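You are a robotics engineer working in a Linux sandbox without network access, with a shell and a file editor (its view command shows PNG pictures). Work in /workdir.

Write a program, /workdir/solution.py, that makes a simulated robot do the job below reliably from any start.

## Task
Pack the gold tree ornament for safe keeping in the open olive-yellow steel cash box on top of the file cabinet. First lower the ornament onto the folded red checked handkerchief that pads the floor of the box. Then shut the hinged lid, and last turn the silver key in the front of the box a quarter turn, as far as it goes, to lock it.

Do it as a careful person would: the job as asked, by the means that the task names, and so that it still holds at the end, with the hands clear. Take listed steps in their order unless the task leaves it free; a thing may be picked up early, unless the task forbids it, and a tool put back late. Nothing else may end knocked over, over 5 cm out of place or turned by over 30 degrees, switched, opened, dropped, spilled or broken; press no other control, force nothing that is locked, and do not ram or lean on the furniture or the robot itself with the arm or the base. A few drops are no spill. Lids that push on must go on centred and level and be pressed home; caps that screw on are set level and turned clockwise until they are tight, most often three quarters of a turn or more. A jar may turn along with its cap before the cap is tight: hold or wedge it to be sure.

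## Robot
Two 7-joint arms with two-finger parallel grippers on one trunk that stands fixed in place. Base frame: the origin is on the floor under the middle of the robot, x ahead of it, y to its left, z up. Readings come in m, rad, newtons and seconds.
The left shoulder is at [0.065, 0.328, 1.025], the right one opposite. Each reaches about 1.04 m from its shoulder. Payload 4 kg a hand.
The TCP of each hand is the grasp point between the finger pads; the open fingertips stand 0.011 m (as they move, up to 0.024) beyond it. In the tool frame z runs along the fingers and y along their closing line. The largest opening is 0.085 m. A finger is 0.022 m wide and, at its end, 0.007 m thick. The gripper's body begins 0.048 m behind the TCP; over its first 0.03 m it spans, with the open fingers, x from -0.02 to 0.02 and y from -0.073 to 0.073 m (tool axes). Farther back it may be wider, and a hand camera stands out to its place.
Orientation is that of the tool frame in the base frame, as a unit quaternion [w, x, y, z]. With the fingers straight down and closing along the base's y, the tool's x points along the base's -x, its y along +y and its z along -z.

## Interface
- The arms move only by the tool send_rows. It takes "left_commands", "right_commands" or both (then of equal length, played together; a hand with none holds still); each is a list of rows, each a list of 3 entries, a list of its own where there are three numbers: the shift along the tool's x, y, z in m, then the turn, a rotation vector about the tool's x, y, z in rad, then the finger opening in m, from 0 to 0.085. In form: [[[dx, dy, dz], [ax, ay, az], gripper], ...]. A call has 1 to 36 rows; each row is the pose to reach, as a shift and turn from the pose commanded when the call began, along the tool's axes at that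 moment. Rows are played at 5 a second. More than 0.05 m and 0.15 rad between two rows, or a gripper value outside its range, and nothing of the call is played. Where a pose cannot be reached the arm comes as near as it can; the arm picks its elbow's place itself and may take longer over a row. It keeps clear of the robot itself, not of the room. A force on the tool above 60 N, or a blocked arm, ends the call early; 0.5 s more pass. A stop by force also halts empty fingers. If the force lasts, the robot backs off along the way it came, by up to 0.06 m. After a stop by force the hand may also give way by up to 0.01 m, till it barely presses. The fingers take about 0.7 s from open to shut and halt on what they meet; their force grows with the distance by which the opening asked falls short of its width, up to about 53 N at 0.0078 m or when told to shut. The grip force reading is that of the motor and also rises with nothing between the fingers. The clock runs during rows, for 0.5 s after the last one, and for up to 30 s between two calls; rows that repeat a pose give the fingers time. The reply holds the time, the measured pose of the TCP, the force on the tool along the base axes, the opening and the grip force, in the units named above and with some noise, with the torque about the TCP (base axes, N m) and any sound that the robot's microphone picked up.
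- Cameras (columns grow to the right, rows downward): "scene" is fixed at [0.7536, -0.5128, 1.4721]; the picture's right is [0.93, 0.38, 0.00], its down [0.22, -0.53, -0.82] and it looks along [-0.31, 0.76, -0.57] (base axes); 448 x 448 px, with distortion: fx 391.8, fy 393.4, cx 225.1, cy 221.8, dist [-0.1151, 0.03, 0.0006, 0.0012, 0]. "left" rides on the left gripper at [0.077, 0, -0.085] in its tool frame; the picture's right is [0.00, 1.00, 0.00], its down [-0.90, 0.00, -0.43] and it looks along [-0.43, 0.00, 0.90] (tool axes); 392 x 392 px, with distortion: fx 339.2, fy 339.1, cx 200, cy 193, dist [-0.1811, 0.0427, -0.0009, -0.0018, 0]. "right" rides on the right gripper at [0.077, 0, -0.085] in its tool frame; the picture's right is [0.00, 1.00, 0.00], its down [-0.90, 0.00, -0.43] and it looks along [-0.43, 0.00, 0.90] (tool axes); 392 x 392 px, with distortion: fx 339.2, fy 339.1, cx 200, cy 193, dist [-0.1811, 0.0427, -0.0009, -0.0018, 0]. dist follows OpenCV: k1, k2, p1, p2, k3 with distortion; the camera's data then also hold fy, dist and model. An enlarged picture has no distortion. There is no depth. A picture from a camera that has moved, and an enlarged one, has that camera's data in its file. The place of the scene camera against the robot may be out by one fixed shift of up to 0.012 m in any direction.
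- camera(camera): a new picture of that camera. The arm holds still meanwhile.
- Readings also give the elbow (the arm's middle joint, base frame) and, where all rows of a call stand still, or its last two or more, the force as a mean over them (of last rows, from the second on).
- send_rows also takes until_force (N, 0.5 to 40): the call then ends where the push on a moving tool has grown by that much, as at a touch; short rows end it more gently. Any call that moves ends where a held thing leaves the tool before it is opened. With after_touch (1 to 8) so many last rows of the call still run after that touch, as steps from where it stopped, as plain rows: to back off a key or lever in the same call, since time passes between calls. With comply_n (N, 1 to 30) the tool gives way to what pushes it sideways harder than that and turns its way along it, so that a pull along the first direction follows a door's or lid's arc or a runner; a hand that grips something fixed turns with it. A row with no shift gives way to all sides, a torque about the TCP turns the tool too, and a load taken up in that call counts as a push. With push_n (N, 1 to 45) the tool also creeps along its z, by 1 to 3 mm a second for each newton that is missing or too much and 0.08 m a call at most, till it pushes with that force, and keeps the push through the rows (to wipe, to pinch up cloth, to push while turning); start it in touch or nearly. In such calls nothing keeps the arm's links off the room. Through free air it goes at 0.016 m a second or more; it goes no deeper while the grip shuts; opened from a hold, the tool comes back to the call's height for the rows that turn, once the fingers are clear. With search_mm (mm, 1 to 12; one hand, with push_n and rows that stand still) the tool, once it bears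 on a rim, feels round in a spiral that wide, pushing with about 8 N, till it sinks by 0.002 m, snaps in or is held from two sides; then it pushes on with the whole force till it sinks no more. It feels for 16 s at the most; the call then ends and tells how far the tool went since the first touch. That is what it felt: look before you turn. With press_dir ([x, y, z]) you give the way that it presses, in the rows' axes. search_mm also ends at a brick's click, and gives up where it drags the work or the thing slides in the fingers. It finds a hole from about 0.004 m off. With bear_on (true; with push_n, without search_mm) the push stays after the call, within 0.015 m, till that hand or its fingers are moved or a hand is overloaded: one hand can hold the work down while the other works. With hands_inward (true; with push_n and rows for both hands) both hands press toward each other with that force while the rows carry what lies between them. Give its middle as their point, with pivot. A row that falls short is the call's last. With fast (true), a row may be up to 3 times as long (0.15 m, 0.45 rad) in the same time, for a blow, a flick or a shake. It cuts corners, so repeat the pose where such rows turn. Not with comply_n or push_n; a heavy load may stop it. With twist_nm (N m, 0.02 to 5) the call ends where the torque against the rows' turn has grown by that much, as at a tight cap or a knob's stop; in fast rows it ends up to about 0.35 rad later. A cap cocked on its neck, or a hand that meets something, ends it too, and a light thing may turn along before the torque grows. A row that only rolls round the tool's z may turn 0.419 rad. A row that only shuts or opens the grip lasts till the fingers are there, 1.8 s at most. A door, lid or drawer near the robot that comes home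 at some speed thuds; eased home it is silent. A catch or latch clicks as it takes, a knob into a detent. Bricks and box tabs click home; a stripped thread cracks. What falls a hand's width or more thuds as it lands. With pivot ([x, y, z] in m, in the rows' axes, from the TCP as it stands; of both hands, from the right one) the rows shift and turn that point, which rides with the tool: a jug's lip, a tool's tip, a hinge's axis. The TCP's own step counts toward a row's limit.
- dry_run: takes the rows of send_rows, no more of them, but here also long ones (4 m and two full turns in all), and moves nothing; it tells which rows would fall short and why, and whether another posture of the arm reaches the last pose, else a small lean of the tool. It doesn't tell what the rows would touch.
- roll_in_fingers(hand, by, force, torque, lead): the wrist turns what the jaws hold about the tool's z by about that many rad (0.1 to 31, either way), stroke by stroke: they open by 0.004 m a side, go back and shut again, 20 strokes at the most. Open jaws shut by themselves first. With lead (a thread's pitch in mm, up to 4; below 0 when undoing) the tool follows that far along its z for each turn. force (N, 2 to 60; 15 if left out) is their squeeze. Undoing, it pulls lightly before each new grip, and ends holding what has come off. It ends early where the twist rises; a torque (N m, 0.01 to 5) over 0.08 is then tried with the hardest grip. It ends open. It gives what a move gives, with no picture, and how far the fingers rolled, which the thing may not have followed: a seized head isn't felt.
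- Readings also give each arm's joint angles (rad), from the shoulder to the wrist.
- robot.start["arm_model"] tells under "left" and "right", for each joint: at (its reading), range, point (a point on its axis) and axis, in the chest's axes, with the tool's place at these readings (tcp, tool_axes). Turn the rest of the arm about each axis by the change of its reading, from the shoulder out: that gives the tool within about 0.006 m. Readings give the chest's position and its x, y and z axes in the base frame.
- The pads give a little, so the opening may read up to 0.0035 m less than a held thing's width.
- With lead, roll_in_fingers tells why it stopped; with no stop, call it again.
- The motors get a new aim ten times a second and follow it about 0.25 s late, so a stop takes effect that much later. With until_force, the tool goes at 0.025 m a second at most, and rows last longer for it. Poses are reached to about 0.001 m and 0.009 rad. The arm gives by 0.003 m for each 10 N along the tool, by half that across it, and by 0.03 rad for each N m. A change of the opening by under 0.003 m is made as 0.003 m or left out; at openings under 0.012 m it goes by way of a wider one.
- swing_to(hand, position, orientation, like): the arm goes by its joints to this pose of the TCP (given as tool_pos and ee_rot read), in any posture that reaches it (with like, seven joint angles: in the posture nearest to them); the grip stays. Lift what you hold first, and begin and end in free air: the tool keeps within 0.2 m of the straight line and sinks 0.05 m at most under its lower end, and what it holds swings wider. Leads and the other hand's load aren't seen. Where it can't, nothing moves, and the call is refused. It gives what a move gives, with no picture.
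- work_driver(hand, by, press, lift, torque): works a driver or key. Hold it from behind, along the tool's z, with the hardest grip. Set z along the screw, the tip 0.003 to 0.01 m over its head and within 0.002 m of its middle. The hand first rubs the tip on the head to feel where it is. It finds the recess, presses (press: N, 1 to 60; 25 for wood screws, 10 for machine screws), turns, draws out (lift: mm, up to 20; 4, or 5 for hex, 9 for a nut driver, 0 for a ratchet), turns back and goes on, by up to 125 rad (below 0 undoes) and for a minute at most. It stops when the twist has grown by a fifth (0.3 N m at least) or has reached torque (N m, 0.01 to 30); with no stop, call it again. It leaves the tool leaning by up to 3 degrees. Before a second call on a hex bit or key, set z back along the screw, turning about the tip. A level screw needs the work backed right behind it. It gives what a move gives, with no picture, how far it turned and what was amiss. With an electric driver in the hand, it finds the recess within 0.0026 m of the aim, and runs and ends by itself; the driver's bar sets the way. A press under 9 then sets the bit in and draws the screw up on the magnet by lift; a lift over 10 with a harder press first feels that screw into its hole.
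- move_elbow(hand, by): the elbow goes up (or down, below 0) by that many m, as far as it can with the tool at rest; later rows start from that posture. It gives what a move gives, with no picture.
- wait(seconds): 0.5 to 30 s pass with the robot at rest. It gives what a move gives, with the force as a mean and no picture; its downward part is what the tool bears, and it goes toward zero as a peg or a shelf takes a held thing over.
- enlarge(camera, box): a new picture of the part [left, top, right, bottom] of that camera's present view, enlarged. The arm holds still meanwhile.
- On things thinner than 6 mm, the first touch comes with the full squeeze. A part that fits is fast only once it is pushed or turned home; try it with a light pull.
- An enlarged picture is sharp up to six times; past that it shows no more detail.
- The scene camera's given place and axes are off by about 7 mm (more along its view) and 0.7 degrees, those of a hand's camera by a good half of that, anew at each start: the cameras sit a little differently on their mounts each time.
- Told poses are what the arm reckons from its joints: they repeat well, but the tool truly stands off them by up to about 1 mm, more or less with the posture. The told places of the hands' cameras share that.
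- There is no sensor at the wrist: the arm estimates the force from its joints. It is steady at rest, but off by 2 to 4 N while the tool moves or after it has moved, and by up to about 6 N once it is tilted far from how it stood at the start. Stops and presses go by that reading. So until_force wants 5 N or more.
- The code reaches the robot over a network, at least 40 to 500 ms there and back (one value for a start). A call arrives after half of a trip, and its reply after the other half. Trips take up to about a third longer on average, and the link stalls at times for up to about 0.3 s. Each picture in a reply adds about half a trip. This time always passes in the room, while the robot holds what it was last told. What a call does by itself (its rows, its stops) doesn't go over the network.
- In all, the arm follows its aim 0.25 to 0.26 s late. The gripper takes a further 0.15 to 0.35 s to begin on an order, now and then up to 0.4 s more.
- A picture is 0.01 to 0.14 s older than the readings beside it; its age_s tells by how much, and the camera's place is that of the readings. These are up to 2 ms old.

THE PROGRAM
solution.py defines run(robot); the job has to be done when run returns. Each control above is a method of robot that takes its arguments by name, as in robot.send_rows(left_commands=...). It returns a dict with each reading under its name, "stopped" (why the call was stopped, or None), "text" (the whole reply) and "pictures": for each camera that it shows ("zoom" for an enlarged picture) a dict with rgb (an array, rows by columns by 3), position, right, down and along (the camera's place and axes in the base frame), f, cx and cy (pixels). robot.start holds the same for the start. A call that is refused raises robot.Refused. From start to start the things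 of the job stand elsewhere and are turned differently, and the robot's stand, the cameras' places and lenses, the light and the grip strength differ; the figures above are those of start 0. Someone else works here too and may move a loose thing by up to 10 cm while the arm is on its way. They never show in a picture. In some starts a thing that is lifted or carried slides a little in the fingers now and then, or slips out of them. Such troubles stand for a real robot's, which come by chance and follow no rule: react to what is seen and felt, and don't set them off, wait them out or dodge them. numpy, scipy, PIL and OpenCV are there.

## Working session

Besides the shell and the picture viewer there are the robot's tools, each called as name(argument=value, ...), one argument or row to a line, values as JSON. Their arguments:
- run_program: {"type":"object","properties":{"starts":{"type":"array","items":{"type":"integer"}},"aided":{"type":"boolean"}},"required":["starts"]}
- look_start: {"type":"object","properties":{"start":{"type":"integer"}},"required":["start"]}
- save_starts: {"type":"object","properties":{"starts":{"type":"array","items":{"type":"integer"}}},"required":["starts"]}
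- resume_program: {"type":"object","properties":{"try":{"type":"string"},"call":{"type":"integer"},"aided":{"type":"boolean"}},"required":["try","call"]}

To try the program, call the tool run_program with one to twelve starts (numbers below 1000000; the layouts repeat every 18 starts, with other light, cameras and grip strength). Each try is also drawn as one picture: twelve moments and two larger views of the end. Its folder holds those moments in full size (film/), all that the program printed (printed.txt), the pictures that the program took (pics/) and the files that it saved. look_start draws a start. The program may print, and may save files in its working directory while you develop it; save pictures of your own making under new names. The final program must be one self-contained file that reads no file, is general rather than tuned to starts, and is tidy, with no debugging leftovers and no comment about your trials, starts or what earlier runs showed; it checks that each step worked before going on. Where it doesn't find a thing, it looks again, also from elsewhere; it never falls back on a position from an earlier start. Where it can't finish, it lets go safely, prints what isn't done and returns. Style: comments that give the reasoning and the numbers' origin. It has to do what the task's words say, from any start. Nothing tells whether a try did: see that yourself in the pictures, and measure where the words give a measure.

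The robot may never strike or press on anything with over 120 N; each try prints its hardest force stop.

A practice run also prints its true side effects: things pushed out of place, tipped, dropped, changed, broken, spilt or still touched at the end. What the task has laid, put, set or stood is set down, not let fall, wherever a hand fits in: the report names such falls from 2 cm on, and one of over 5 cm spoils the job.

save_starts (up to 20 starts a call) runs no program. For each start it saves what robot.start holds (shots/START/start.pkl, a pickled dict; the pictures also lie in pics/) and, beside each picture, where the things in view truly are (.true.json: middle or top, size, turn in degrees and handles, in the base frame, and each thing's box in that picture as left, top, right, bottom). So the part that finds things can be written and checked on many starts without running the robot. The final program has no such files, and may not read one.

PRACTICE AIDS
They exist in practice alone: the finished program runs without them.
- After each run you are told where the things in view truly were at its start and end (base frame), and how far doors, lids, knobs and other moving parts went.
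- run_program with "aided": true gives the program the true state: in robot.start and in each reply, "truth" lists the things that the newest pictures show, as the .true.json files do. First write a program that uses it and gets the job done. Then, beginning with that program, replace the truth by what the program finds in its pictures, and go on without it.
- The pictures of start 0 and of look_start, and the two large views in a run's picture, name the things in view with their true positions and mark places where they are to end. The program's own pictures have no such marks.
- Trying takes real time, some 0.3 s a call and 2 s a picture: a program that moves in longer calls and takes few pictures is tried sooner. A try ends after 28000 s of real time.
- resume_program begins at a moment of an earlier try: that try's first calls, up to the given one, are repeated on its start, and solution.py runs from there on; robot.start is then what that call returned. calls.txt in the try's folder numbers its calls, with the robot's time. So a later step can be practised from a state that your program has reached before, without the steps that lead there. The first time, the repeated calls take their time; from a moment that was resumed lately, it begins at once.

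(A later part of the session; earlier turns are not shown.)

View /tmp/lo.png

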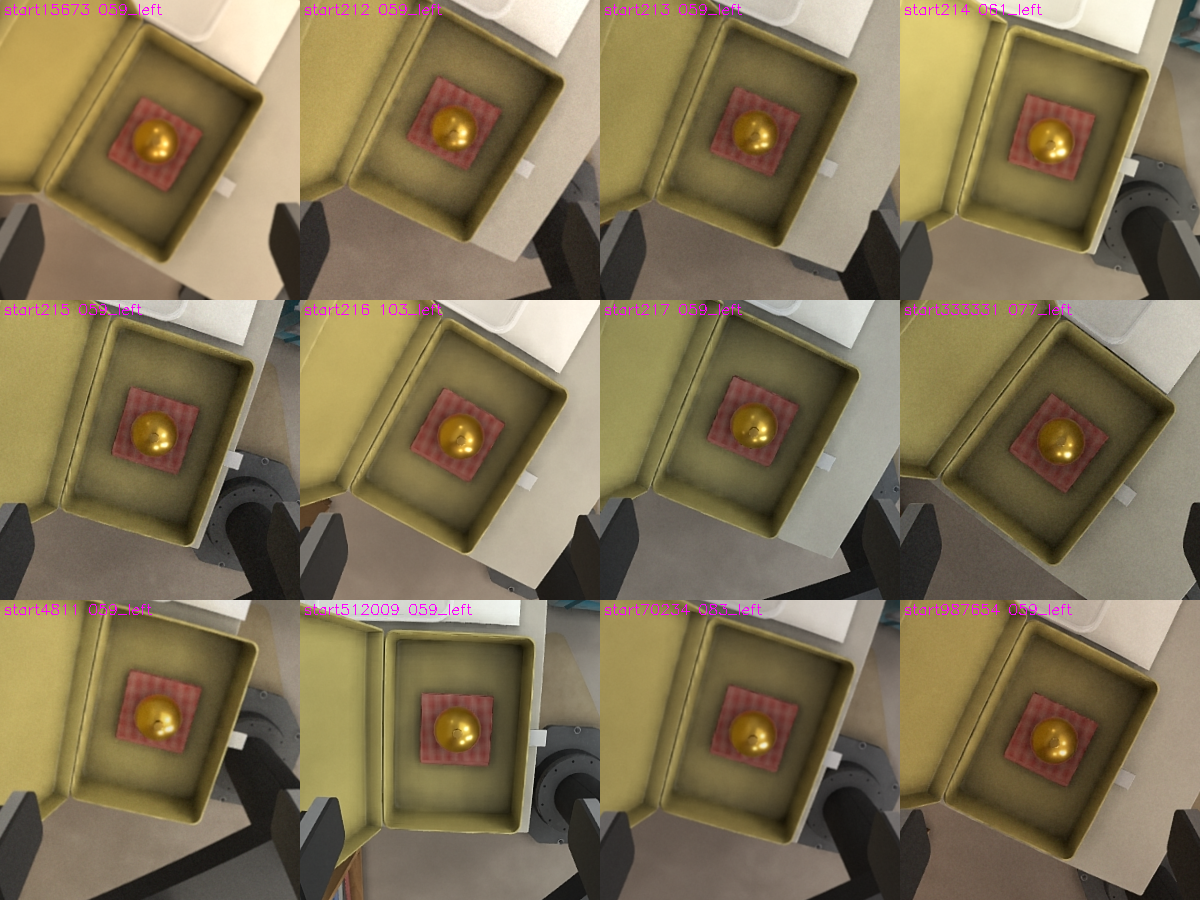

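View /workdir/runs/027_start216/film.png

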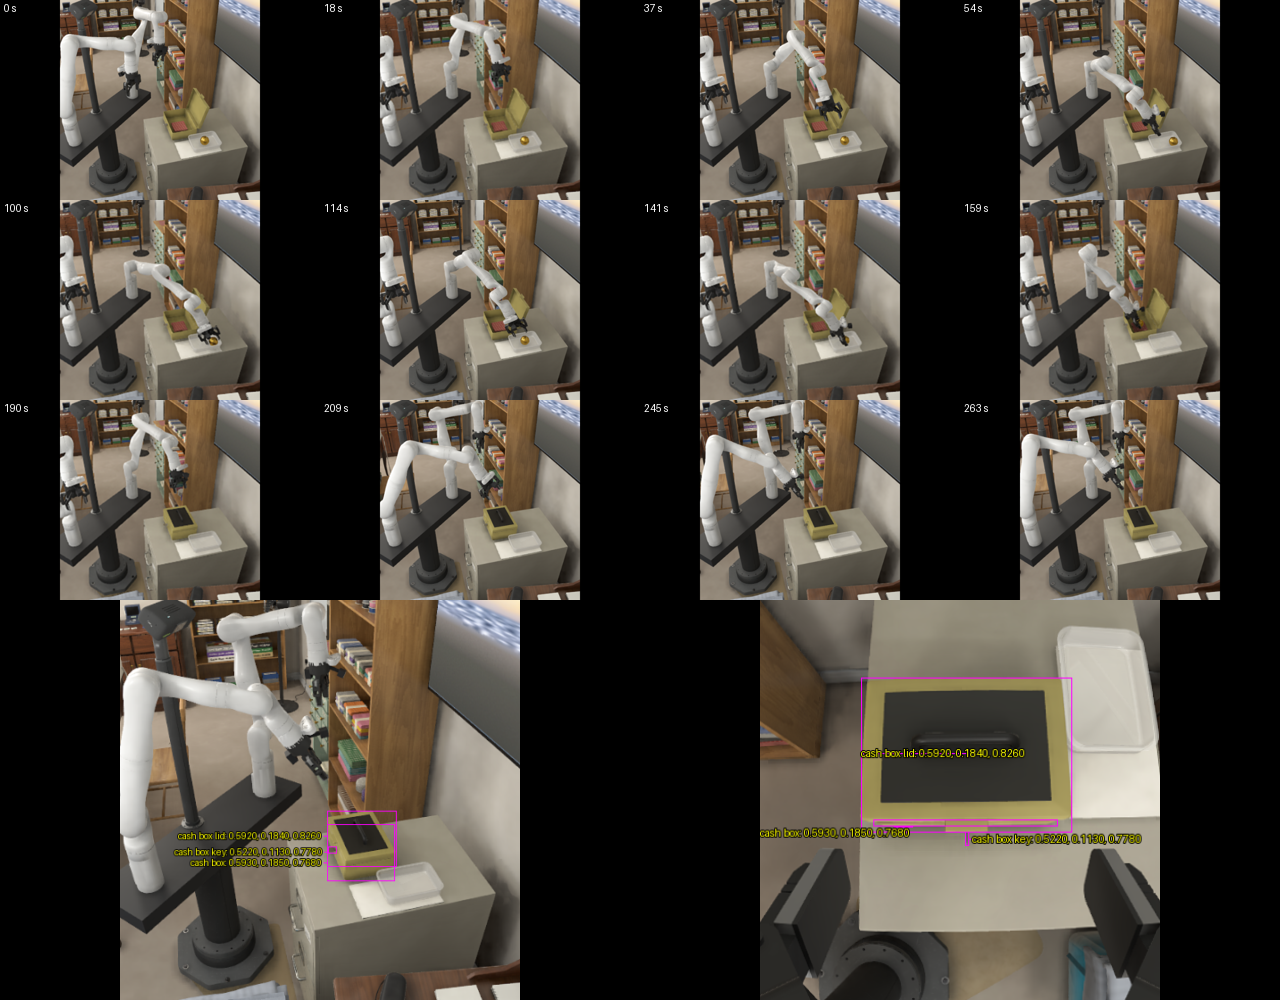

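run_program(
  starts=[1810,1811,1813,1828,1829,1831,1846,1847,1849,1807,1812,1803],
)

```text
start 1810: the program ran to its end; ended at 204 s after 109 calls; force stops 0; side effects: none; picture: runs/028_start1810/film.png
truly, at the start (base frame, m): tree ornament middle [0.893, 0.115, 0.77], turned -135.0 degrees; folded handkerchief middle [0.667, 0.186, 0.741], turned -135.0 degrees; cash box lid middle [0.762, 0.282, 0.886], turned to 105.0 degrees (shut 0.0, open 105.0); cash box key middle [0.595, 0.114, 0.778], turned to 90.0 degrees (shut 0.0, open 90.0)
truly, at the end (base frame, m): cash box lid middle [0.667, 0.185, 0.826], turned to -0.0 degrees (shut 0.0, open 105.0); cash box key middle [0.596, 0.114, 0.778], turned to -0.0 degrees (shut 0.0, open 90.0); fabric bundle middle [0.331, 0.797, 1.156], turned -47.0 degrees; fabric bundle middle [0.331, 0.799, 1.136], turned -43.0 degrees; fabric bundle middle [0.33, 0.799, 1.116], turned -45.0 degrees; cash box middle [0.668, 0.186, 0.768], turned -45.0 degrees
truly, parts that move: cash box lid turns from 0 (shut) to 105 (open) degrees: 105 at the start, -0 to 105 on the way, -0 at the end; cash box key turns from 0 (shut) to 90 (open) degrees: 90 at the start, -0 to 90 on the way, -0 at the end
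Done: the ornament is packed, and the box is shut and locked.

start 1811: the program ran to its end; ended at 180 s after 109 calls; force stops 0; side effects: none; picture: runs/028_start1811/film.png
truly, at the start (base frame, m): tree ornament middle [0.897, 0.12, 0.77], turned -135.0 degrees; folded handkerchief middle [0.671, 0.19, 0.741], turned -135.0 degrees; cash box lid middle [0.767, 0.286, 0.886], turned to 105.0 degrees (shut 0.0, open 105.0); cash box key middle [0.599, 0.119, 0.778], turned to 90.0 degrees (shut 0.0, open 90.0)
truly, at the end (base frame, m): cash box lid middle [0.671, 0.189, 0.826], turned to -0.0 degrees (shut 0.0, open 105.0); cash box key middle [0.601, 0.117, 0.778], turned to 0.0 degrees (shut 0.0, open 90.0); cash box middle [0.671, 0.19, 0.768], turned -44.0 degrees; fabric bundle middle [0.366, 0.832, 1.156], turned -47.0 degrees; fabric bundle middle [0.366, 0.834, 1.136], turned -43.0 degrees; fabric bundle middle [0.366, 0.834, 1.116], turned -45.0 degrees
truly, parts that move: cash box lid turns from 0 (shut) to 105 (open) degrees: 105 at the start, -0 to 105 on the way, -0 at the end; cash box key turns from 0 (shut) to 90 (open) degrees: 90 at the start, -0 to 90 on the way, 0 at the end
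Done: the ornament is packed, and the box is shut and locked.

start 1813: the program ran to its end; ended at 175 s after 109 calls; force stops 0; side effects: none; picture: runs/028_start1813/film.png
truly, at the start (base frame, m): tree ornament middle [0.884, 0.106, 0.77], turned -135.0 degrees; folded handkerchief middle [0.658, 0.177, 0.741], turned -135.0 degrees; cash box lid middle [0.753, 0.272, 0.886], turned to 105.0 degrees (shut 0.0, open 105.0); cash box key middle [0.586, 0.105, 0.778], turned to 90.0 degrees (shut 0.0, open 90.0)
truly, at the end (base frame, m): cash box lid middle [0.659, 0.178, 0.826], turned to -0.0 degrees (shut 0.0, open 105.0); cash box key middle [0.589, 0.106, 0.778], turned to 0.0 degrees (shut 0.0, open 90.0); cash box middle [0.66, 0.179, 0.768], turned -44.0 degrees
truly, parts that move: cash box lid turns from 0 (shut) to 105 (open) degrees: 105 at the start, -0 to 105 on the way, -0 at the end; cash box key turns from 0 (shut) to 90 (open) degrees: 90 at the start, -0 to 90 on the way, 0 at the end
Done: the ornament is packed, and the box is shut and locked.

start 1828: the program ran to its end; ended at 210 s after 109 calls; force stops 0; side effects: none; picture: runs/028_start1828/film.png
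truly, at the start (base frame, m): tree ornament middle [0.893, 0.115, 0.77], turned -135.0 degrees; folded handkerchief middle [0.667, 0.186, 0.741], turned -135.0 degrees; cash box lid middle [0.762, 0.282, 0.886], turned to 105.0 degrees (shut 0.0, open 105.0); cash box key middle [0.595, 0.114, 0.778], turned to 90.0 degrees (shut 0.0, open 90.0)
truly, at the end (base frame, m): cash box lid middle [0.668, 0.185, 0.826], turned to -0.0 degrees (shut 0.0, open 105.0); cash box key middle [0.598, 0.113, 0.778], turned to -0.0 degrees (shut 0.0, open 90.0); cash box middle [0.668, 0.186, 0.768], turned -44.0 degrees
truly, parts that move: cash box lid turns from 0 (shut) to 105 (open) degrees: 105 at the start, -0 to 105 on the way, -0 at the end; cash box key turns from 0 (shut) to 90 (open) degrees: 90 at the start, -0 to 90 on the way, -0 at the end
Done: the ornament is packed, and the box is shut and locked.

start 1829: the program ran to its end; ended at 171 s after 109 calls; force stops 0; side effects: none; picture: runs/028_start1829/film.png
truly, at the start (base frame, m): tree ornament middle [0.897, 0.12, 0.77], turned -135.0 degrees; folded handkerchief middle [0.671, 0.19, 0.741], turned -135.0 degrees; cash box lid middle [0.767, 0.286, 0.886], turned to 105.0 degrees (shut 0.0, open 105.0); cash box key middle [0.599, 0.119, 0.778], turned to 90.0 degrees (shut 0.0, open 90.0)
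truly, at the end (base frame, m): cash box lid middle [0.67, 0.188, 0.826], turned to -0.0 degrees (shut 0.0, open 105.0); cash box key middle [0.6, 0.117, 0.778], turned to 0.0 degrees (shut 0.0, open 90.0); cash box middle [0.671, 0.189, 0.768], turned -44.0 degrees; fabric bundle middle [0.366, 0.832, 1.156], turned -47.0 degrees; fabric bundle middle [0.366, 0.834, 1.136], turned -43.0 degrees; fabric bundle middle [0.366, 0.834, 1.116], turned -45.0 degrees
truly, parts that move: cash box lid turns from 0 (shut) to 105 (open) degrees: 105 at the start, -0 to 105 on the way, -0 at the end; cash box key turns from 0 (shut) to 90 (open) degrees: 90 at the start, -0 to 90 on the way, 0 at the end
Done: the ornament is packed, and the box is shut and locked.

start 1831: the program ran to its end; ended at 188 s after 109 calls; force stops 0; side effects: none; picture: runs/028_start1831/film.png
truly, at the start (base frame, m): tree ornament middle [0.884, 0.106, 0.77], turned -135.0 degrees; folded handkerchief middle [0.658, 0.177, 0.741], turned -135.0 degrees; cash box lid middle [0.753, 0.272, 0.886], turned to 105.0 degrees (shut 0.0, open 105.0); cash box key middle [0.586, 0.105, 0.778], turned to 90.0 degrees (shut 0.0, open 90.0)
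truly, at the end (base frame, m): cash box lid middle [0.657, 0.177, 0.826], turned to -0.0 degrees (shut 0.0, open 105.0); cash box key middle [0.586, 0.106, 0.778], turned to 0.0 degrees (shut 0.0, open 90.0); cash box middle [0.658, 0.178, 0.768], turned -45.0 degrees; fabric bundle middle [0.366, 0.832, 1.156], turned -47.0 degrees; fabric bundle middle [0.366, 0.834, 1.136], turned -43.0 degrees; fabric bundle middle [0.366, 0.834, 1.116], turned -45.0 degrees
truly, parts that move: cash box lid turns from 0 (shut) to 105 (open) degrees: 105 at the start, -0 to 105 on the way, -0 at the end; cash box key turns from 0 (shut) to 90 (open) degrees: 90 at the start, -0 to 90 on the way, 0 at the end
Done: the ornament is packed, and the box is shut and locked.

start 1846: the program ran to its end; ended at 189 s after 109 calls; force stops 0; side effects: none; picture: runs/028_start1846/film.png
truly, at the start (base frame, m): tree ornament middle [0.893, 0.115, 0.77], turned -135.0 degrees; folded handkerchief middle [0.667, 0.186, 0.741], turned -135.0 degrees; cash box lid middle [0.762, 0.282, 0.886], turned to 105.0 degrees (shut 0.0, open 105.0); cash box key middle [0.595, 0.114, 0.778], turned to 90.0 degrees (shut 0.0, open 90.0)
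truly, at the end (base frame, m): cash box lid middle [0.666, 0.185, 0.826], turned to -0.0 degrees (shut 0.0, open 105.0); cash box key middle [0.596, 0.114, 0.778], turned to 0.0 degrees (shut 0.0, open 90.0); fabric bundle middle [0.331, 0.797, 1.156], turned -47.0 degrees; fabric bundle middle [0.331, 0.799, 1.136], turned -43.0 degrees; fabric bundle middle [0.33, 0.799, 1.116], turned -45.0 degrees; cash box middle [0.667, 0.186, 0.768], turned -45.0 degrees
truly, parts that move: cash box lid turns from 0 (shut) to 105 (open) degrees: 105 at the start, -0 to 105 on the way, -0 at the end; cash box key turns from 0 (shut) to 90 (open) degrees: 90 at the start, -0 to 90 on the way, 0 at the end
Done: the ornament is packed, and the box is shut and locked.

start 1847: the program ran to its end; ended at 203 s after 109 calls; force stops 0; side effects: none; picture: runs/028_start1847/film.png
truly, at the start (base frame, m): tree ornament middle [0.897, 0.12, 0.77], turned -135.0 degrees; folded handkerchief middle [0.671, 0.19, 0.741], turned -135.0 degrees; cash box lid middle [0.767, 0.286, 0.886], turned to 105.0 degrees (shut 0.0, open 105.0); cash box key middle [0.599, 0.119, 0.778], turned to 90.0 degrees (shut 0.0, open 90.0)
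truly, at the end (base frame, m): cash box lid middle [0.67, 0.19, 0.826], turned to -0.0 degrees (shut 0.0, open 105.0); cash box key middle [0.599, 0.119, 0.778], turned to 0.0 degrees (shut 0.0, open 90.0); cash box middle [0.671, 0.191, 0.768], turned -45.0 degrees; fabric bundle middle [0.366, 0.832, 1.156], turned -47.0 degrees; fabric bundle middle [0.366, 0.834, 1.136], turned -43.0 degrees; fabric bundle middle [0.366, 0.834, 1.116], turned -45.0 degrees
truly, parts that move: cash box lid turns from 0 (shut) to 105 (open) degrees: 105 at the start, 0 to 105 on the way, -0 at the end; cash box key turns from 0 (shut) to 90 (open) degrees: 90 at the start, -0 to 90 on the way, 0 at the end
Done: the ornament is packed, and the box is shut and locked.

start 1849: the program ran to its end; ended at 196 s after 109 calls; force stops 0; side effects: none; picture: runs/028_start1849/film.png
truly, at the start (base frame, m): tree ornament middle [0.884, 0.106, 0.77], turned -135.0 degrees; folded handkerchief middle [0.658, 0.177, 0.741], turned -135.0 degrees; cash box lid middle [0.753, 0.272, 0.886], turned to 105.0 degrees (shut 0.0, open 105.0); cash box key middle [0.586, 0.105, 0.778], turned to 90.0 degrees (shut 0.0, open 90.0)
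truly, at the end (base frame, m): cash box lid middle [0.657, 0.179, 0.826], turned to -0.0 degrees (shut 0.0, open 105.0); cash box key middle [0.587, 0.108, 0.778], turned to 0.0 degrees (shut 0.0, open 90.0); cash box middle [0.658, 0.18, 0.768], turned -45.0 degrees
truly, parts that move: cash box lid turns from 0 (shut) to 105 (open) degrees: 105 at the start, -0 to 105 on the way, -0 at the end; cash box key turns from 0 (shut) to 90 (open) degrees: 90 at the start, -0 to 90 on the way, 0 at the end
Done: the ornament is packed, and the box is shut and locked.

start 1807: the program ran to its end; ended at 164 s after 95 calls; force stops 0; side effects: none; picture: runs/028_start1807/film.png
truly, at the start (base frame, m): tree ornament middle [0.891, 0.184, 0.77], turned -135.0 degrees; folded handkerchief middle [0.665, 0.255, 0.741], turned -135.0 degrees; cash box lid middle [0.76, 0.35, 0.886], turned to 105.0 degrees (shut 0.0, open 105.0); cash box key middle [0.593, 0.183, 0.778], turned to 90.0 degrees (shut 0.0, open 90.0)
truly, at the end (base frame, m): cash box lid middle [0.664, 0.254, 0.826], turned to -0.0 degrees (shut 0.0, open 105.0); cash box key middle [0.593, 0.183, 0.778], turned to 0.0 degrees (shut 0.0, open 90.0); cash box middle [0.665, 0.255, 0.768], turned -45.0 degrees
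truly, parts that move: cash box lid turns from 0 (shut) to 105 (open) degrees: 105 at the start, -0 to 105 on the way, -0 at the end; cash box key turns from 0 (shut) to 90 (open) degrees: 90 at the start, -0 to 90 on the way, 0 at the end
Done: the ornament is packed, and the box is shut and locked.

start 1812: the program ran to its end; ended at 205 s after 109 calls; force stops 0; side effects: none; picture: runs/028_start1812/film.png
truly, at the start (base frame, m): tree ornament middle [0.851, 0.074, 0.77], turned -135.0 degrees; folded handkerchief middle [0.625, 0.144, 0.741], turned -135.0 degrees; cash box lid middle [0.721, 0.24, 0.886], turned to 105.0 degrees (shut 0.0, open 105.0); cash box key middle [0.553, 0.073, 0.778], turned to 90.0 degrees (shut 0.0, open 90.0); cash box middle [0.625, 0.144, 0.768], turned -45.0 degrees
truly, at the end (base frame, m): cash box lid middle [0.625, 0.145, 0.826], turned to -0.0 degrees (shut 0.0, open 105.0); cash box key middle [0.555, 0.074, 0.778], turned to 0.0 degrees (shut 0.0, open 90.0); cash box middle [0.626, 0.146, 0.768], turned -45.0 degrees; fabric bundle middle [0.366, 0.832, 1.156], turned -47.0 degrees; fabric bundle middle [0.366, 0.834, 1.136], turned -43.0 degrees; fabric bundle middle [0.366, 0.834, 1.116], turned -45.0 degrees
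truly, parts that move: cash box lid turns from 0 (shut) to 105 (open) degrees: 105 at the start, -0 to 105 on the way, -0 at the end; cash box key turns from 0 (shut) to 90 (open) degrees: 90 at the start, -0 to 90 on the way, 0 at the end
Done: the ornament is packed, and the box is shut and locked.

start 1803: the program ran to its end; ended at 221 s after 109 calls; force stops 0; side effects: none; picture: runs/028_start1803/film.png
truly, at the start (base frame, m): tree ornament middle [0.841, 0.134, 0.77], turned -135.0 degrees; folded handkerchief middle [0.614, 0.204, 0.741], turned -135.0 degrees; cash box lid middle [0.71, 0.3, 0.886], turned to 105.0 degrees (shut 0.0, open 105.0); cash box key middle [0.543, 0.133, 0.778], turned to 90.0 degrees (shut 0.0, open 90.0)
truly, at the end (base frame, m): cash box lid middle [0.613, 0.206, 0.826], turned to -0.0 degrees (shut 0.0, open 105.0); cash box key middle [0.542, 0.135, 0.778], turned to -0.0 degrees (shut 0.0, open 90.0); cash box middle [0.614, 0.206, 0.768], turned -45.0 degrees
truly, parts that move: cash box lid turns from 0 (shut) to 105 (open) degrees: 105 at the start, -0 to 105 on the way, -0 at the end; cash box key turns from 0 (shut) to 90 (open) degrees: 90 at the start, -0 to 90 on the way, -0 at the end
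Done: the ornament is packed, and the box is shut and locked.
```

run_program(
  starts=[36010,36011,36013,36028,36029,36031,36005,36002,36009,36004,36008,36000],
)

```text
start 36010: the program ran to its end; ended at 197 s after 109 calls; force stops 0; side effects: none; picture: runs/029_start36010/film.png
truly, at the start (base frame, m): tree ornament middle [0.893, 0.115, 0.77], turned -135.0 degrees; folded handkerchief middle [0.667, 0.186, 0.741], turned -135.0 degrees; cash box lid middle [0.762, 0.282, 0.886], turned to 105.0 degrees (shut 0.0, open 105.0); cash box key middle [0.595, 0.114, 0.778], turned to 90.0 degrees (shut 0.0, open 90.0)
truly, at the end (base frame, m): cash box lid middle [0.667, 0.187, 0.826], turned to -0.0 degrees (shut 0.0, open 105.0); cash box key middle [0.596, 0.117, 0.778], turned to 0.0 degrees (shut 0.0, open 90.0); fabric bundle middle [0.331, 0.797, 1.156], turned -47.0 degrees; fabric bundle middle [0.331, 0.799, 1.136], turned -43.0 degrees; fabric bundle middle [0.33, 0.799, 1.116], turned -45.0 degrees; cash box middle [0.667, 0.188, 0.768], turned -45.0 degrees
truly, parts that move: cash box lid turns from 0 (shut) to 105 (open) degrees: 105 at the start, -0 to 105 on the way, -0 at the end; cash box key turns from 0 (shut) to 90 (open) degrees: 90 at the start, -0 to 90 on the way, 0 at the end
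Done: the ornament is packed, and the box is shut and locked.

start 36011: the program ran to its end; ended at 201 s after 122 calls; force stops 0; side effects: none; picture: runs/029_start36011/film.png
truly, at the start (base frame, m): tree ornament middle [0.897, 0.12, 0.77], turned -135.0 degrees; folded handkerchief middle [0.671, 0.19, 0.741], turned -135.0 degrees; cash box lid middle [0.767, 0.286, 0.886], turned to 105.0 degrees (shut 0.0, open 105.0); cash box key middle [0.599, 0.119, 0.778], turned to 90.0 degrees (shut 0.0, open 90.0)
truly, at the end (base frame, m): cash box lid middle [0.67, 0.19, 0.826], turned to -0.0 degrees (shut 0.0, open 105.0); cash box key middle [0.599, 0.12, 0.778], turned to 0.0 degrees (shut 0.0, open 90.0); cash box middle [0.671, 0.191, 0.768], turned -45.0 degrees
truly, parts that move: cash box lid turns from 0 (shut) to 105 (open) degrees: 105 at the start, -0 to 105 on the way, -0 at the end; cash box key turns from 0 (shut) to 90 (open) degrees: 90 at the start, -0 to 90 on the way, 0 at the end
pack: the ornament has moved
Done: the ornament is packed, and the box is shut and locked.

start 36013: the program ran to its end; ended at 208 s after 109 calls; force stops 0; side effects: none; picture: runs/029_start36013/film.png
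truly, at the start (base frame, m): tree ornament middle [0.884, 0.106, 0.77], turned -135.0 degrees; folded handkerchief middle [0.658, 0.177, 0.741], turned -135.0 degrees; cash box lid middle [0.753, 0.272, 0.886], turned to 105.0 degrees (shut 0.0, open 105.0); cash box key middle [0.586, 0.105, 0.778], turned to 90.0 degrees (shut 0.0, open 90.0)
truly, at the end (base frame, m): cash box lid middle [0.658, 0.177, 0.826], turned to -0.0 degrees (shut 0.0, open 105.0); cash box key middle [0.588, 0.106, 0.778], turned to 0.0 degrees (shut 0.0, open 90.0); cash box middle [0.659, 0.178, 0.768], turned -45.0 degrees
truly, parts that move: cash box lid turns from 0 (shut) to 105 (open) degrees: 105 at the start, 0 to 105 on the way, -0 at the end; cash box key turns from 0 (shut) to 90 (open) degrees: 90 at the start, -0 to 90 on the way, 0 at the end
Done: the ornament is packed, and the box is shut and locked.

start 36028: the program ran to its end; ended at 176 s after 109 calls; force stops 0; side effects: none; picture: runs/029_start36028/film.png
truly, at the start (base frame, m): tree ornament middle [0.893, 0.115, 0.77], turned -135.0 degrees; folded handkerchief middle [0.667, 0.186, 0.741], turned -135.0 degrees; cash box lid middle [0.762, 0.282, 0.886], turned to 105.0 degrees (shut 0.0, open 105.0); cash box key middle [0.595, 0.114, 0.778], turned to 90.0 degrees (shut 0.0, open 90.0)
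truly, at the end (base frame, m): cash box lid middle [0.668, 0.189, 0.826], turned to -0.0 degrees (shut 0.0, open 105.0); cash box key middle [0.597, 0.118, 0.778], turned to -0.0 degrees (shut 0.0, open 90.0); cash box middle [0.669, 0.19, 0.768], turned -45.0 degrees
truly, parts that move: cash box lid turns from 0 (shut) to 105 (open) degrees: 105 at the start, -0 to 105 on the way, -0 at the end; cash box key turns from 0 (shut) to 90 (open) degrees: 90 at the start, -0 to 90 on the way, -0 at the end
Done: the ornament is packed, and the box is shut and locked.

start 36029: the program ran to its end; ended at 182 s after 109 calls; force stops 0; side effects: none; picture: runs/029_start36029/film.png
truly, at the start (base frame, m): tree ornament middle [0.897, 0.12, 0.77], turned -135.0 degrees; folded handkerchief middle [0.671, 0.19, 0.741], turned -135.0 degrees; cash box lid middle [0.767, 0.286, 0.886], turned to 105.0 degrees (shut 0.0, open 105.0); cash box key middle [0.599, 0.119, 0.778], turned to 90.0 degrees (shut 0.0, open 90.0)
truly, at the end (base frame, m): cash box lid middle [0.67, 0.189, 0.826], turned to -0.0 degrees (shut 0.0, open 105.0); cash box key middle [0.6, 0.119, 0.778], turned to 0.0 degrees (shut 0.0, open 90.0); cash box middle [0.671, 0.19, 0.768], turned -45.0 degrees; fabric bundle middle [0.366, 0.832, 1.156], turned -47.0 degrees; fabric bundle middle [0.366, 0.834, 1.136], turned -43.0 degrees; fabric bundle middle [0.366, 0.834, 1.116], turned -45.0 degrees
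truly, parts that move: cash box lid turns from 0 (shut) to 105 (open) degrees: 105 at the start, -0 to 105 on the way, -0 at the end; cash box key turns from 0 (shut) to 90 (open) degrees: 90 at the start, -0 to 90 on the way, 0 at the end
Done: the ornament is packed, and the box is shut and locked.

start 36031: the program ran to its end; ended at 184 s after 109 calls; force stops 0; side effects: none; picture: runs/029_start36031/film.png
truly, at the start (base frame, m): tree ornament middle [0.884, 0.106, 0.77], turned -135.0 degrees; folded handkerchief middle [0.658, 0.177, 0.741], turned -135.0 degrees; cash box lid middle [0.753, 0.272, 0.886], turned to 105.0 degrees (shut 0.0, open 105.0); cash box key middle [0.586, 0.105, 0.778], turned to 90.0 degrees (shut 0.0, open 90.0)
truly, at the end (base frame, m): cash box lid middle [0.659, 0.176, 0.826], turned to -0.0 degrees (shut 0.0, open 105.0); cash box key middle [0.588, 0.104, 0.778], turned to 0.0 degrees (shut 0.0, open 90.0); cash box middle [0.659, 0.176, 0.768], turned -44.0 degrees; fabric bundle middle [0.366, 0.832, 1.156], turned -47.0 degrees; fabric bundle middle [0.366, 0.834, 1.136], turned -43.0 degrees; fabric bundle middle [0.366, 0.834, 1.116], turned -45.0 degrees
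truly, parts that move: cash box lid turns from 0 (shut) to 105 (open) degrees: 105 at the start, -0 to 105 on the way, -0 at the end; cash box key turns from 0 (shut) to 90 (open) degrees: 90 at the start, -0 to 90 on the way, 0 at the end
Done: the ornament is packed, and the box is shut and locked.

start 36005: the program ran to its end; ended at 181 s after 109 calls; force stops 0; side effects: none; picture: runs/029_start36005/film.png
truly, at the start (base frame, m): tree ornament middle [0.67, 0.034, 0.77], turned -135.0 degrees; folded handkerchief middle [0.444, 0.105, 0.741], turned -135.0 degrees; cash box lid middle [0.54, 0.2, 0.886], turned to 105.0 degrees (shut 0.0, open 105.0); cash box key middle [0.372, 0.033, 0.778], turned to 90.0 degrees (shut 0.0, open 90.0); cash box middle [0.444, 0.105, 0.768], turned -45.0 degrees
truly, at the end (base frame, m): cash box lid middle [0.443, 0.107, 0.826], turned to -0.0 degrees (shut 0.0, open 105.0); cash box key middle [0.372, 0.036, 0.778], turned to 0.0 degrees (shut 0.0, open 90.0); cash box middle [0.444, 0.108, 0.768], turned -45.0 degrees
truly, parts that move: cash box lid turns from 0 (shut) to 105 (open) degrees: 105 at the start, 0 to 105 on the way, -0 at the end; cash box key turns from 0 (shut) to 90 (open) degrees: 90 at the start, -0 to 90 on the way, 0 at the end
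Done: the ornament is packed, and the box is shut and locked.

start 36002: the program ran to its end; ended at 186 s after 109 calls; force stops 0; side effects: none; picture: runs/029_start36002/film.png
truly, at the start (base frame, m): tree ornament middle [0.684, 0.048, 0.77], turned -135.0 degrees; folded handkerchief middle [0.457, 0.118, 0.741], turned -135.0 degrees; cash box lid middle [0.553, 0.214, 0.886], turned to 105.0 degrees (shut 0.0, open 105.0); cash box key middle [0.386, 0.047, 0.778], turned to 90.0 degrees (shut 0.0, open 90.0); cash box middle [0.457, 0.118, 0.768], turned -45.0 degrees
truly, at the end (base frame, m): cash box lid middle [0.457, 0.121, 0.826], turned to -0.0 degrees (shut 0.0, open 105.0); cash box middle [0.458, 0.122, 0.768], turned -45.0 degrees
truly, parts that move: cash box lid turns from 0 (shut) to 105 (open) degrees: 105 at the start, -0 to 105 on the way, -0 at the end; cash box key turns from 0 (shut) to 90 (open) degrees: 90 at the start, 90 to 90 on the way, 90 at the end
Done: the ornament is packed, and the box is shut and locked.

start 36009: the program ran to its end; ended at 177 s after 109 calls; force stops 0; side effects: none; picture: runs/029_start36009/film.png
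truly, at the start (base frame, m): tree ornament middle [0.716, 0.009, 0.77], turned -135.0 degrees; folded handkerchief middle [0.49, 0.08, 0.741], turned -135.0 degrees; cash box lid middle [0.586, 0.175, 0.886], turned to 105.0 degrees (shut 0.0, open 105.0); cash box key middle [0.418, 0.008, 0.778], turned to 90.0 degrees (shut 0.0, open 90.0); cash box middle [0.49, 0.08, 0.768], turned -45.0 degrees
truly, at the end (base frame, m): cash box lid middle [0.49, 0.079, 0.826], turned to -0.0 degrees (shut 0.0, open 105.0); cash box key middle [0.419, 0.009, 0.778], turned to 0.0 degrees (shut 0.0, open 90.0); cash box middle [0.49, 0.08, 0.768], turned -45.0 degrees
truly, parts that move: cash box lid turns from 0 (shut) to 105 (open) degrees: 105 at the start, 0 to 105 on the way, -0 at the end; cash box key turns from 0 (shut) to 90 (open) degrees: 90 at the start, -0 to 90 on the way, 0 at the end
Done: the ornament is packed, and the box is shut and locked.

start 36004: the program ran to its end; ended at 218 s after 109 calls; force stops 0; side effects: none; picture: runs/029_start36004/film.png
truly, at the start (base frame, m): tree ornament middle [0.786, 0.149, 0.77], turned -135.0 degrees; folded handkerchief middle [0.559, 0.22, 0.741], turned -135.0 degrees; cash box lid middle [0.655, 0.315, 0.886], turned to 105.0 degrees (shut 0.0, open 105.0); cash box key middle [0.488, 0.148, 0.778], turned to 90.0 degrees (shut 0.0, open 90.0)
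truly, at the end (base frame, m): cash box lid middle [0.559, 0.222, 0.826], turned to -0.0 degrees (shut 0.0, open 105.0); cash box key middle [0.489, 0.15, 0.778], turned to 0.0 degrees (shut 0.0, open 90.0); cash box middle [0.56, 0.222, 0.768], turned -45.0 degrees
truly, parts that move: cash box lid turns from 0 (shut) to 105 (open) degrees: 105 at the start, -0 to 105 on the way, -0 at the end; cash box key turns from 0 (shut) to 90 (open) degrees: 90 at the start, -0 to 90 on the way, 0 at the end
Done: the ornament is packed, and the box is shut and locked.

start 36008: the program ran to its end; ended at 181 s after 109 calls; force stops 0; side effects: none; picture: runs/029_start36008/film.png
truly, at the start (base frame, m): tree ornament middle [0.792, 0.085, 0.77], turned -135.0 degrees; folded handkerchief middle [0.566, 0.156, 0.741], turned -135.0 degrees; cash box lid middle [0.661, 0.251, 0.886], turned to 105.0 degrees (shut 0.0, open 105.0); cash box key middle [0.494, 0.084, 0.778], turned to 90.0 degrees (shut 0.0, open 90.0)
truly, at the end (base frame, m): cash box lid middle [0.566, 0.155, 0.826], turned to -0.0 degrees (shut 0.0, open 105.0); cash box key middle [0.496, 0.084, 0.778], turned to 0.0 degrees (shut 0.0, open 90.0); cash box middle [0.567, 0.156, 0.768], turned -45.0 degrees
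truly, parts that move: cash box lid turns from 0 (shut) to 105 (open) degrees: 105 at the start, -0 to 105 on the way, -0 at the end; cash box key turns from 0 (shut) to 90 (open) degrees: 90 at the start, -0 to 90 on the way, 0 at the end
Done: the ornament is packed, and the box is shut and locked.

start 36000: the program ran to its end; ended at 214 s after 109 calls; force stops 0; side effects: none; picture: runs/029_start36000/film.png
truly, at the start (base frame, m): tree ornament middle [0.819, 0.112, 0.77], turned -135.0 degrees; folded handkerchief middle [0.593, 0.183, 0.741], turned -135.0 degrees; cash box lid middle [0.688, 0.278, 0.886], turned to 105.0 degrees (shut 0.0, open 105.0); cash box key middle [0.521, 0.111, 0.778], turned to 90.0 degrees (shut 0.0, open 90.0)
truly, at the end (base frame, m): cash box lid middle [0.592, 0.185, 0.826], turned to -0.0 degrees (shut 0.0, open 105.0); cash box key middle [0.521, 0.114, 0.778], turned to 0.0 degrees (shut 0.0, open 90.0); cash box middle [0.593, 0.186, 0.768], turned -45.0 degrees
truly, parts that move: cash box lid turns from 0 (shut) to 105 (open) degrees: 105 at the start, -0 to 105 on the way, -0 at the end; cash box key turns from 0 (shut) to 90 (open) degrees: 90 at the start, -0 to 90 on the way, 0 at the end
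Done: the ornament is packed, and the box is shut and locked.
```

```bash
cd /workdir; ls runs | tail -30; ls runs/029_start36002 runs/029_start36002/pics; cat runs/029_start36002/printed.txt; cat runs/029_start36002/calls.txt | tail -40
```

```text
027_start217
027_start333331
027_start4811
027_start512009
027_start70234
027_start987654
028_start1803
028_start1807
028_start1810
028_start1811
028_start1812
028_start1813
028_start1828
028_start1829
028_start1831
028_start1846
028_start1847
028_start1849
029_start36000
029_start36002
029_start36004
029_start36005
029_start36008
029_start36009
029_start36010
029_start36011
029_start36013
029_start36028
029_start36029
029_start36031
runs/029_start36002:
calls.txt
film
film.png
pics
printed.txt
solution.py

runs/029_start36002/pics:
000_left.json
000_left.png
000_right.json
000_right.png
000_scene.json
000_scene.png
001_scene.json
001_scene.png
010_left.json
010_left.png
014_left.json
014_left.png
017_left.json
017_left.png
018_scene.json
018_scene.png
021_left.json
021_left.png
025_left.json
025_left.png
026_scene.json
026_scene.png
030_left.json
030_left.png
033_left.json
033_left.png
035_left.json
035_left.png
039_left.json
039_left.png
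040_scene.json
040_scene.png
044_left.json
044_left.png
045_scene.json
045_scene.png
055_left.json
055_left.png
056_scene.json
056_scene.png
059_left.json
059_left.png
060_scene.json
060_scene.png
075_left.json
075_left.png
076_scene.json
076_scene.png
084_right.json
084_right.png
088_right.json
088_right.png
091_right.json
091_right.png
092_scene.json
092_scene.png
095_right.json
095_right.png
096_scene.json
096_scene.png
115_right.json
115_right.png
116_scene.json
116_scene.png
127_right.json
127_right.png
128_scene.json
128_scene.png
Done: the ornament is packed, and the box is shut and locked.
70 120.8 s dry_run
71 123.8 s send_rows
72 123.9 s camera
73 124.2 s dry_run
74 127.2 s send_rows
75 127.3 s camera
76 127.6 s camera
77 128.2 s dry_run
78 131.2 s send_rows
79 131.3 s camera
80 131.6 s camera
81 132.0 s dry_run
82 134.5 s send_rows
83 137.7 s send_rows
84 140.6 s send_rows
85 143.0 s send_rows
86 144.9 s send_rows
87 145.1 s dry_run
88 147.9 s send_rows
89 151.1 s send_rows
90 153.6 s send_rows
91 158.6 s send_rows
92 161.5 s send_rows
93 163.3 s send_rows
94 163.5 s dry_run
95 166.1 s send_rows
96 166.2 s camera
97 166.4 s camera
98 166.8 s dry_run
99 169.3 s send_rows
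100 172.6 s send_rows
101 175.0 s send_rows
102 177.0 s send_rows
103 179.3 s send_rows
104 181.1 s send_rows
105 181.3 s dry_run
106 183.9 s send_rows
107 184.1 s camera
108 184.3 s camera
109 185.6 s send_rows
```

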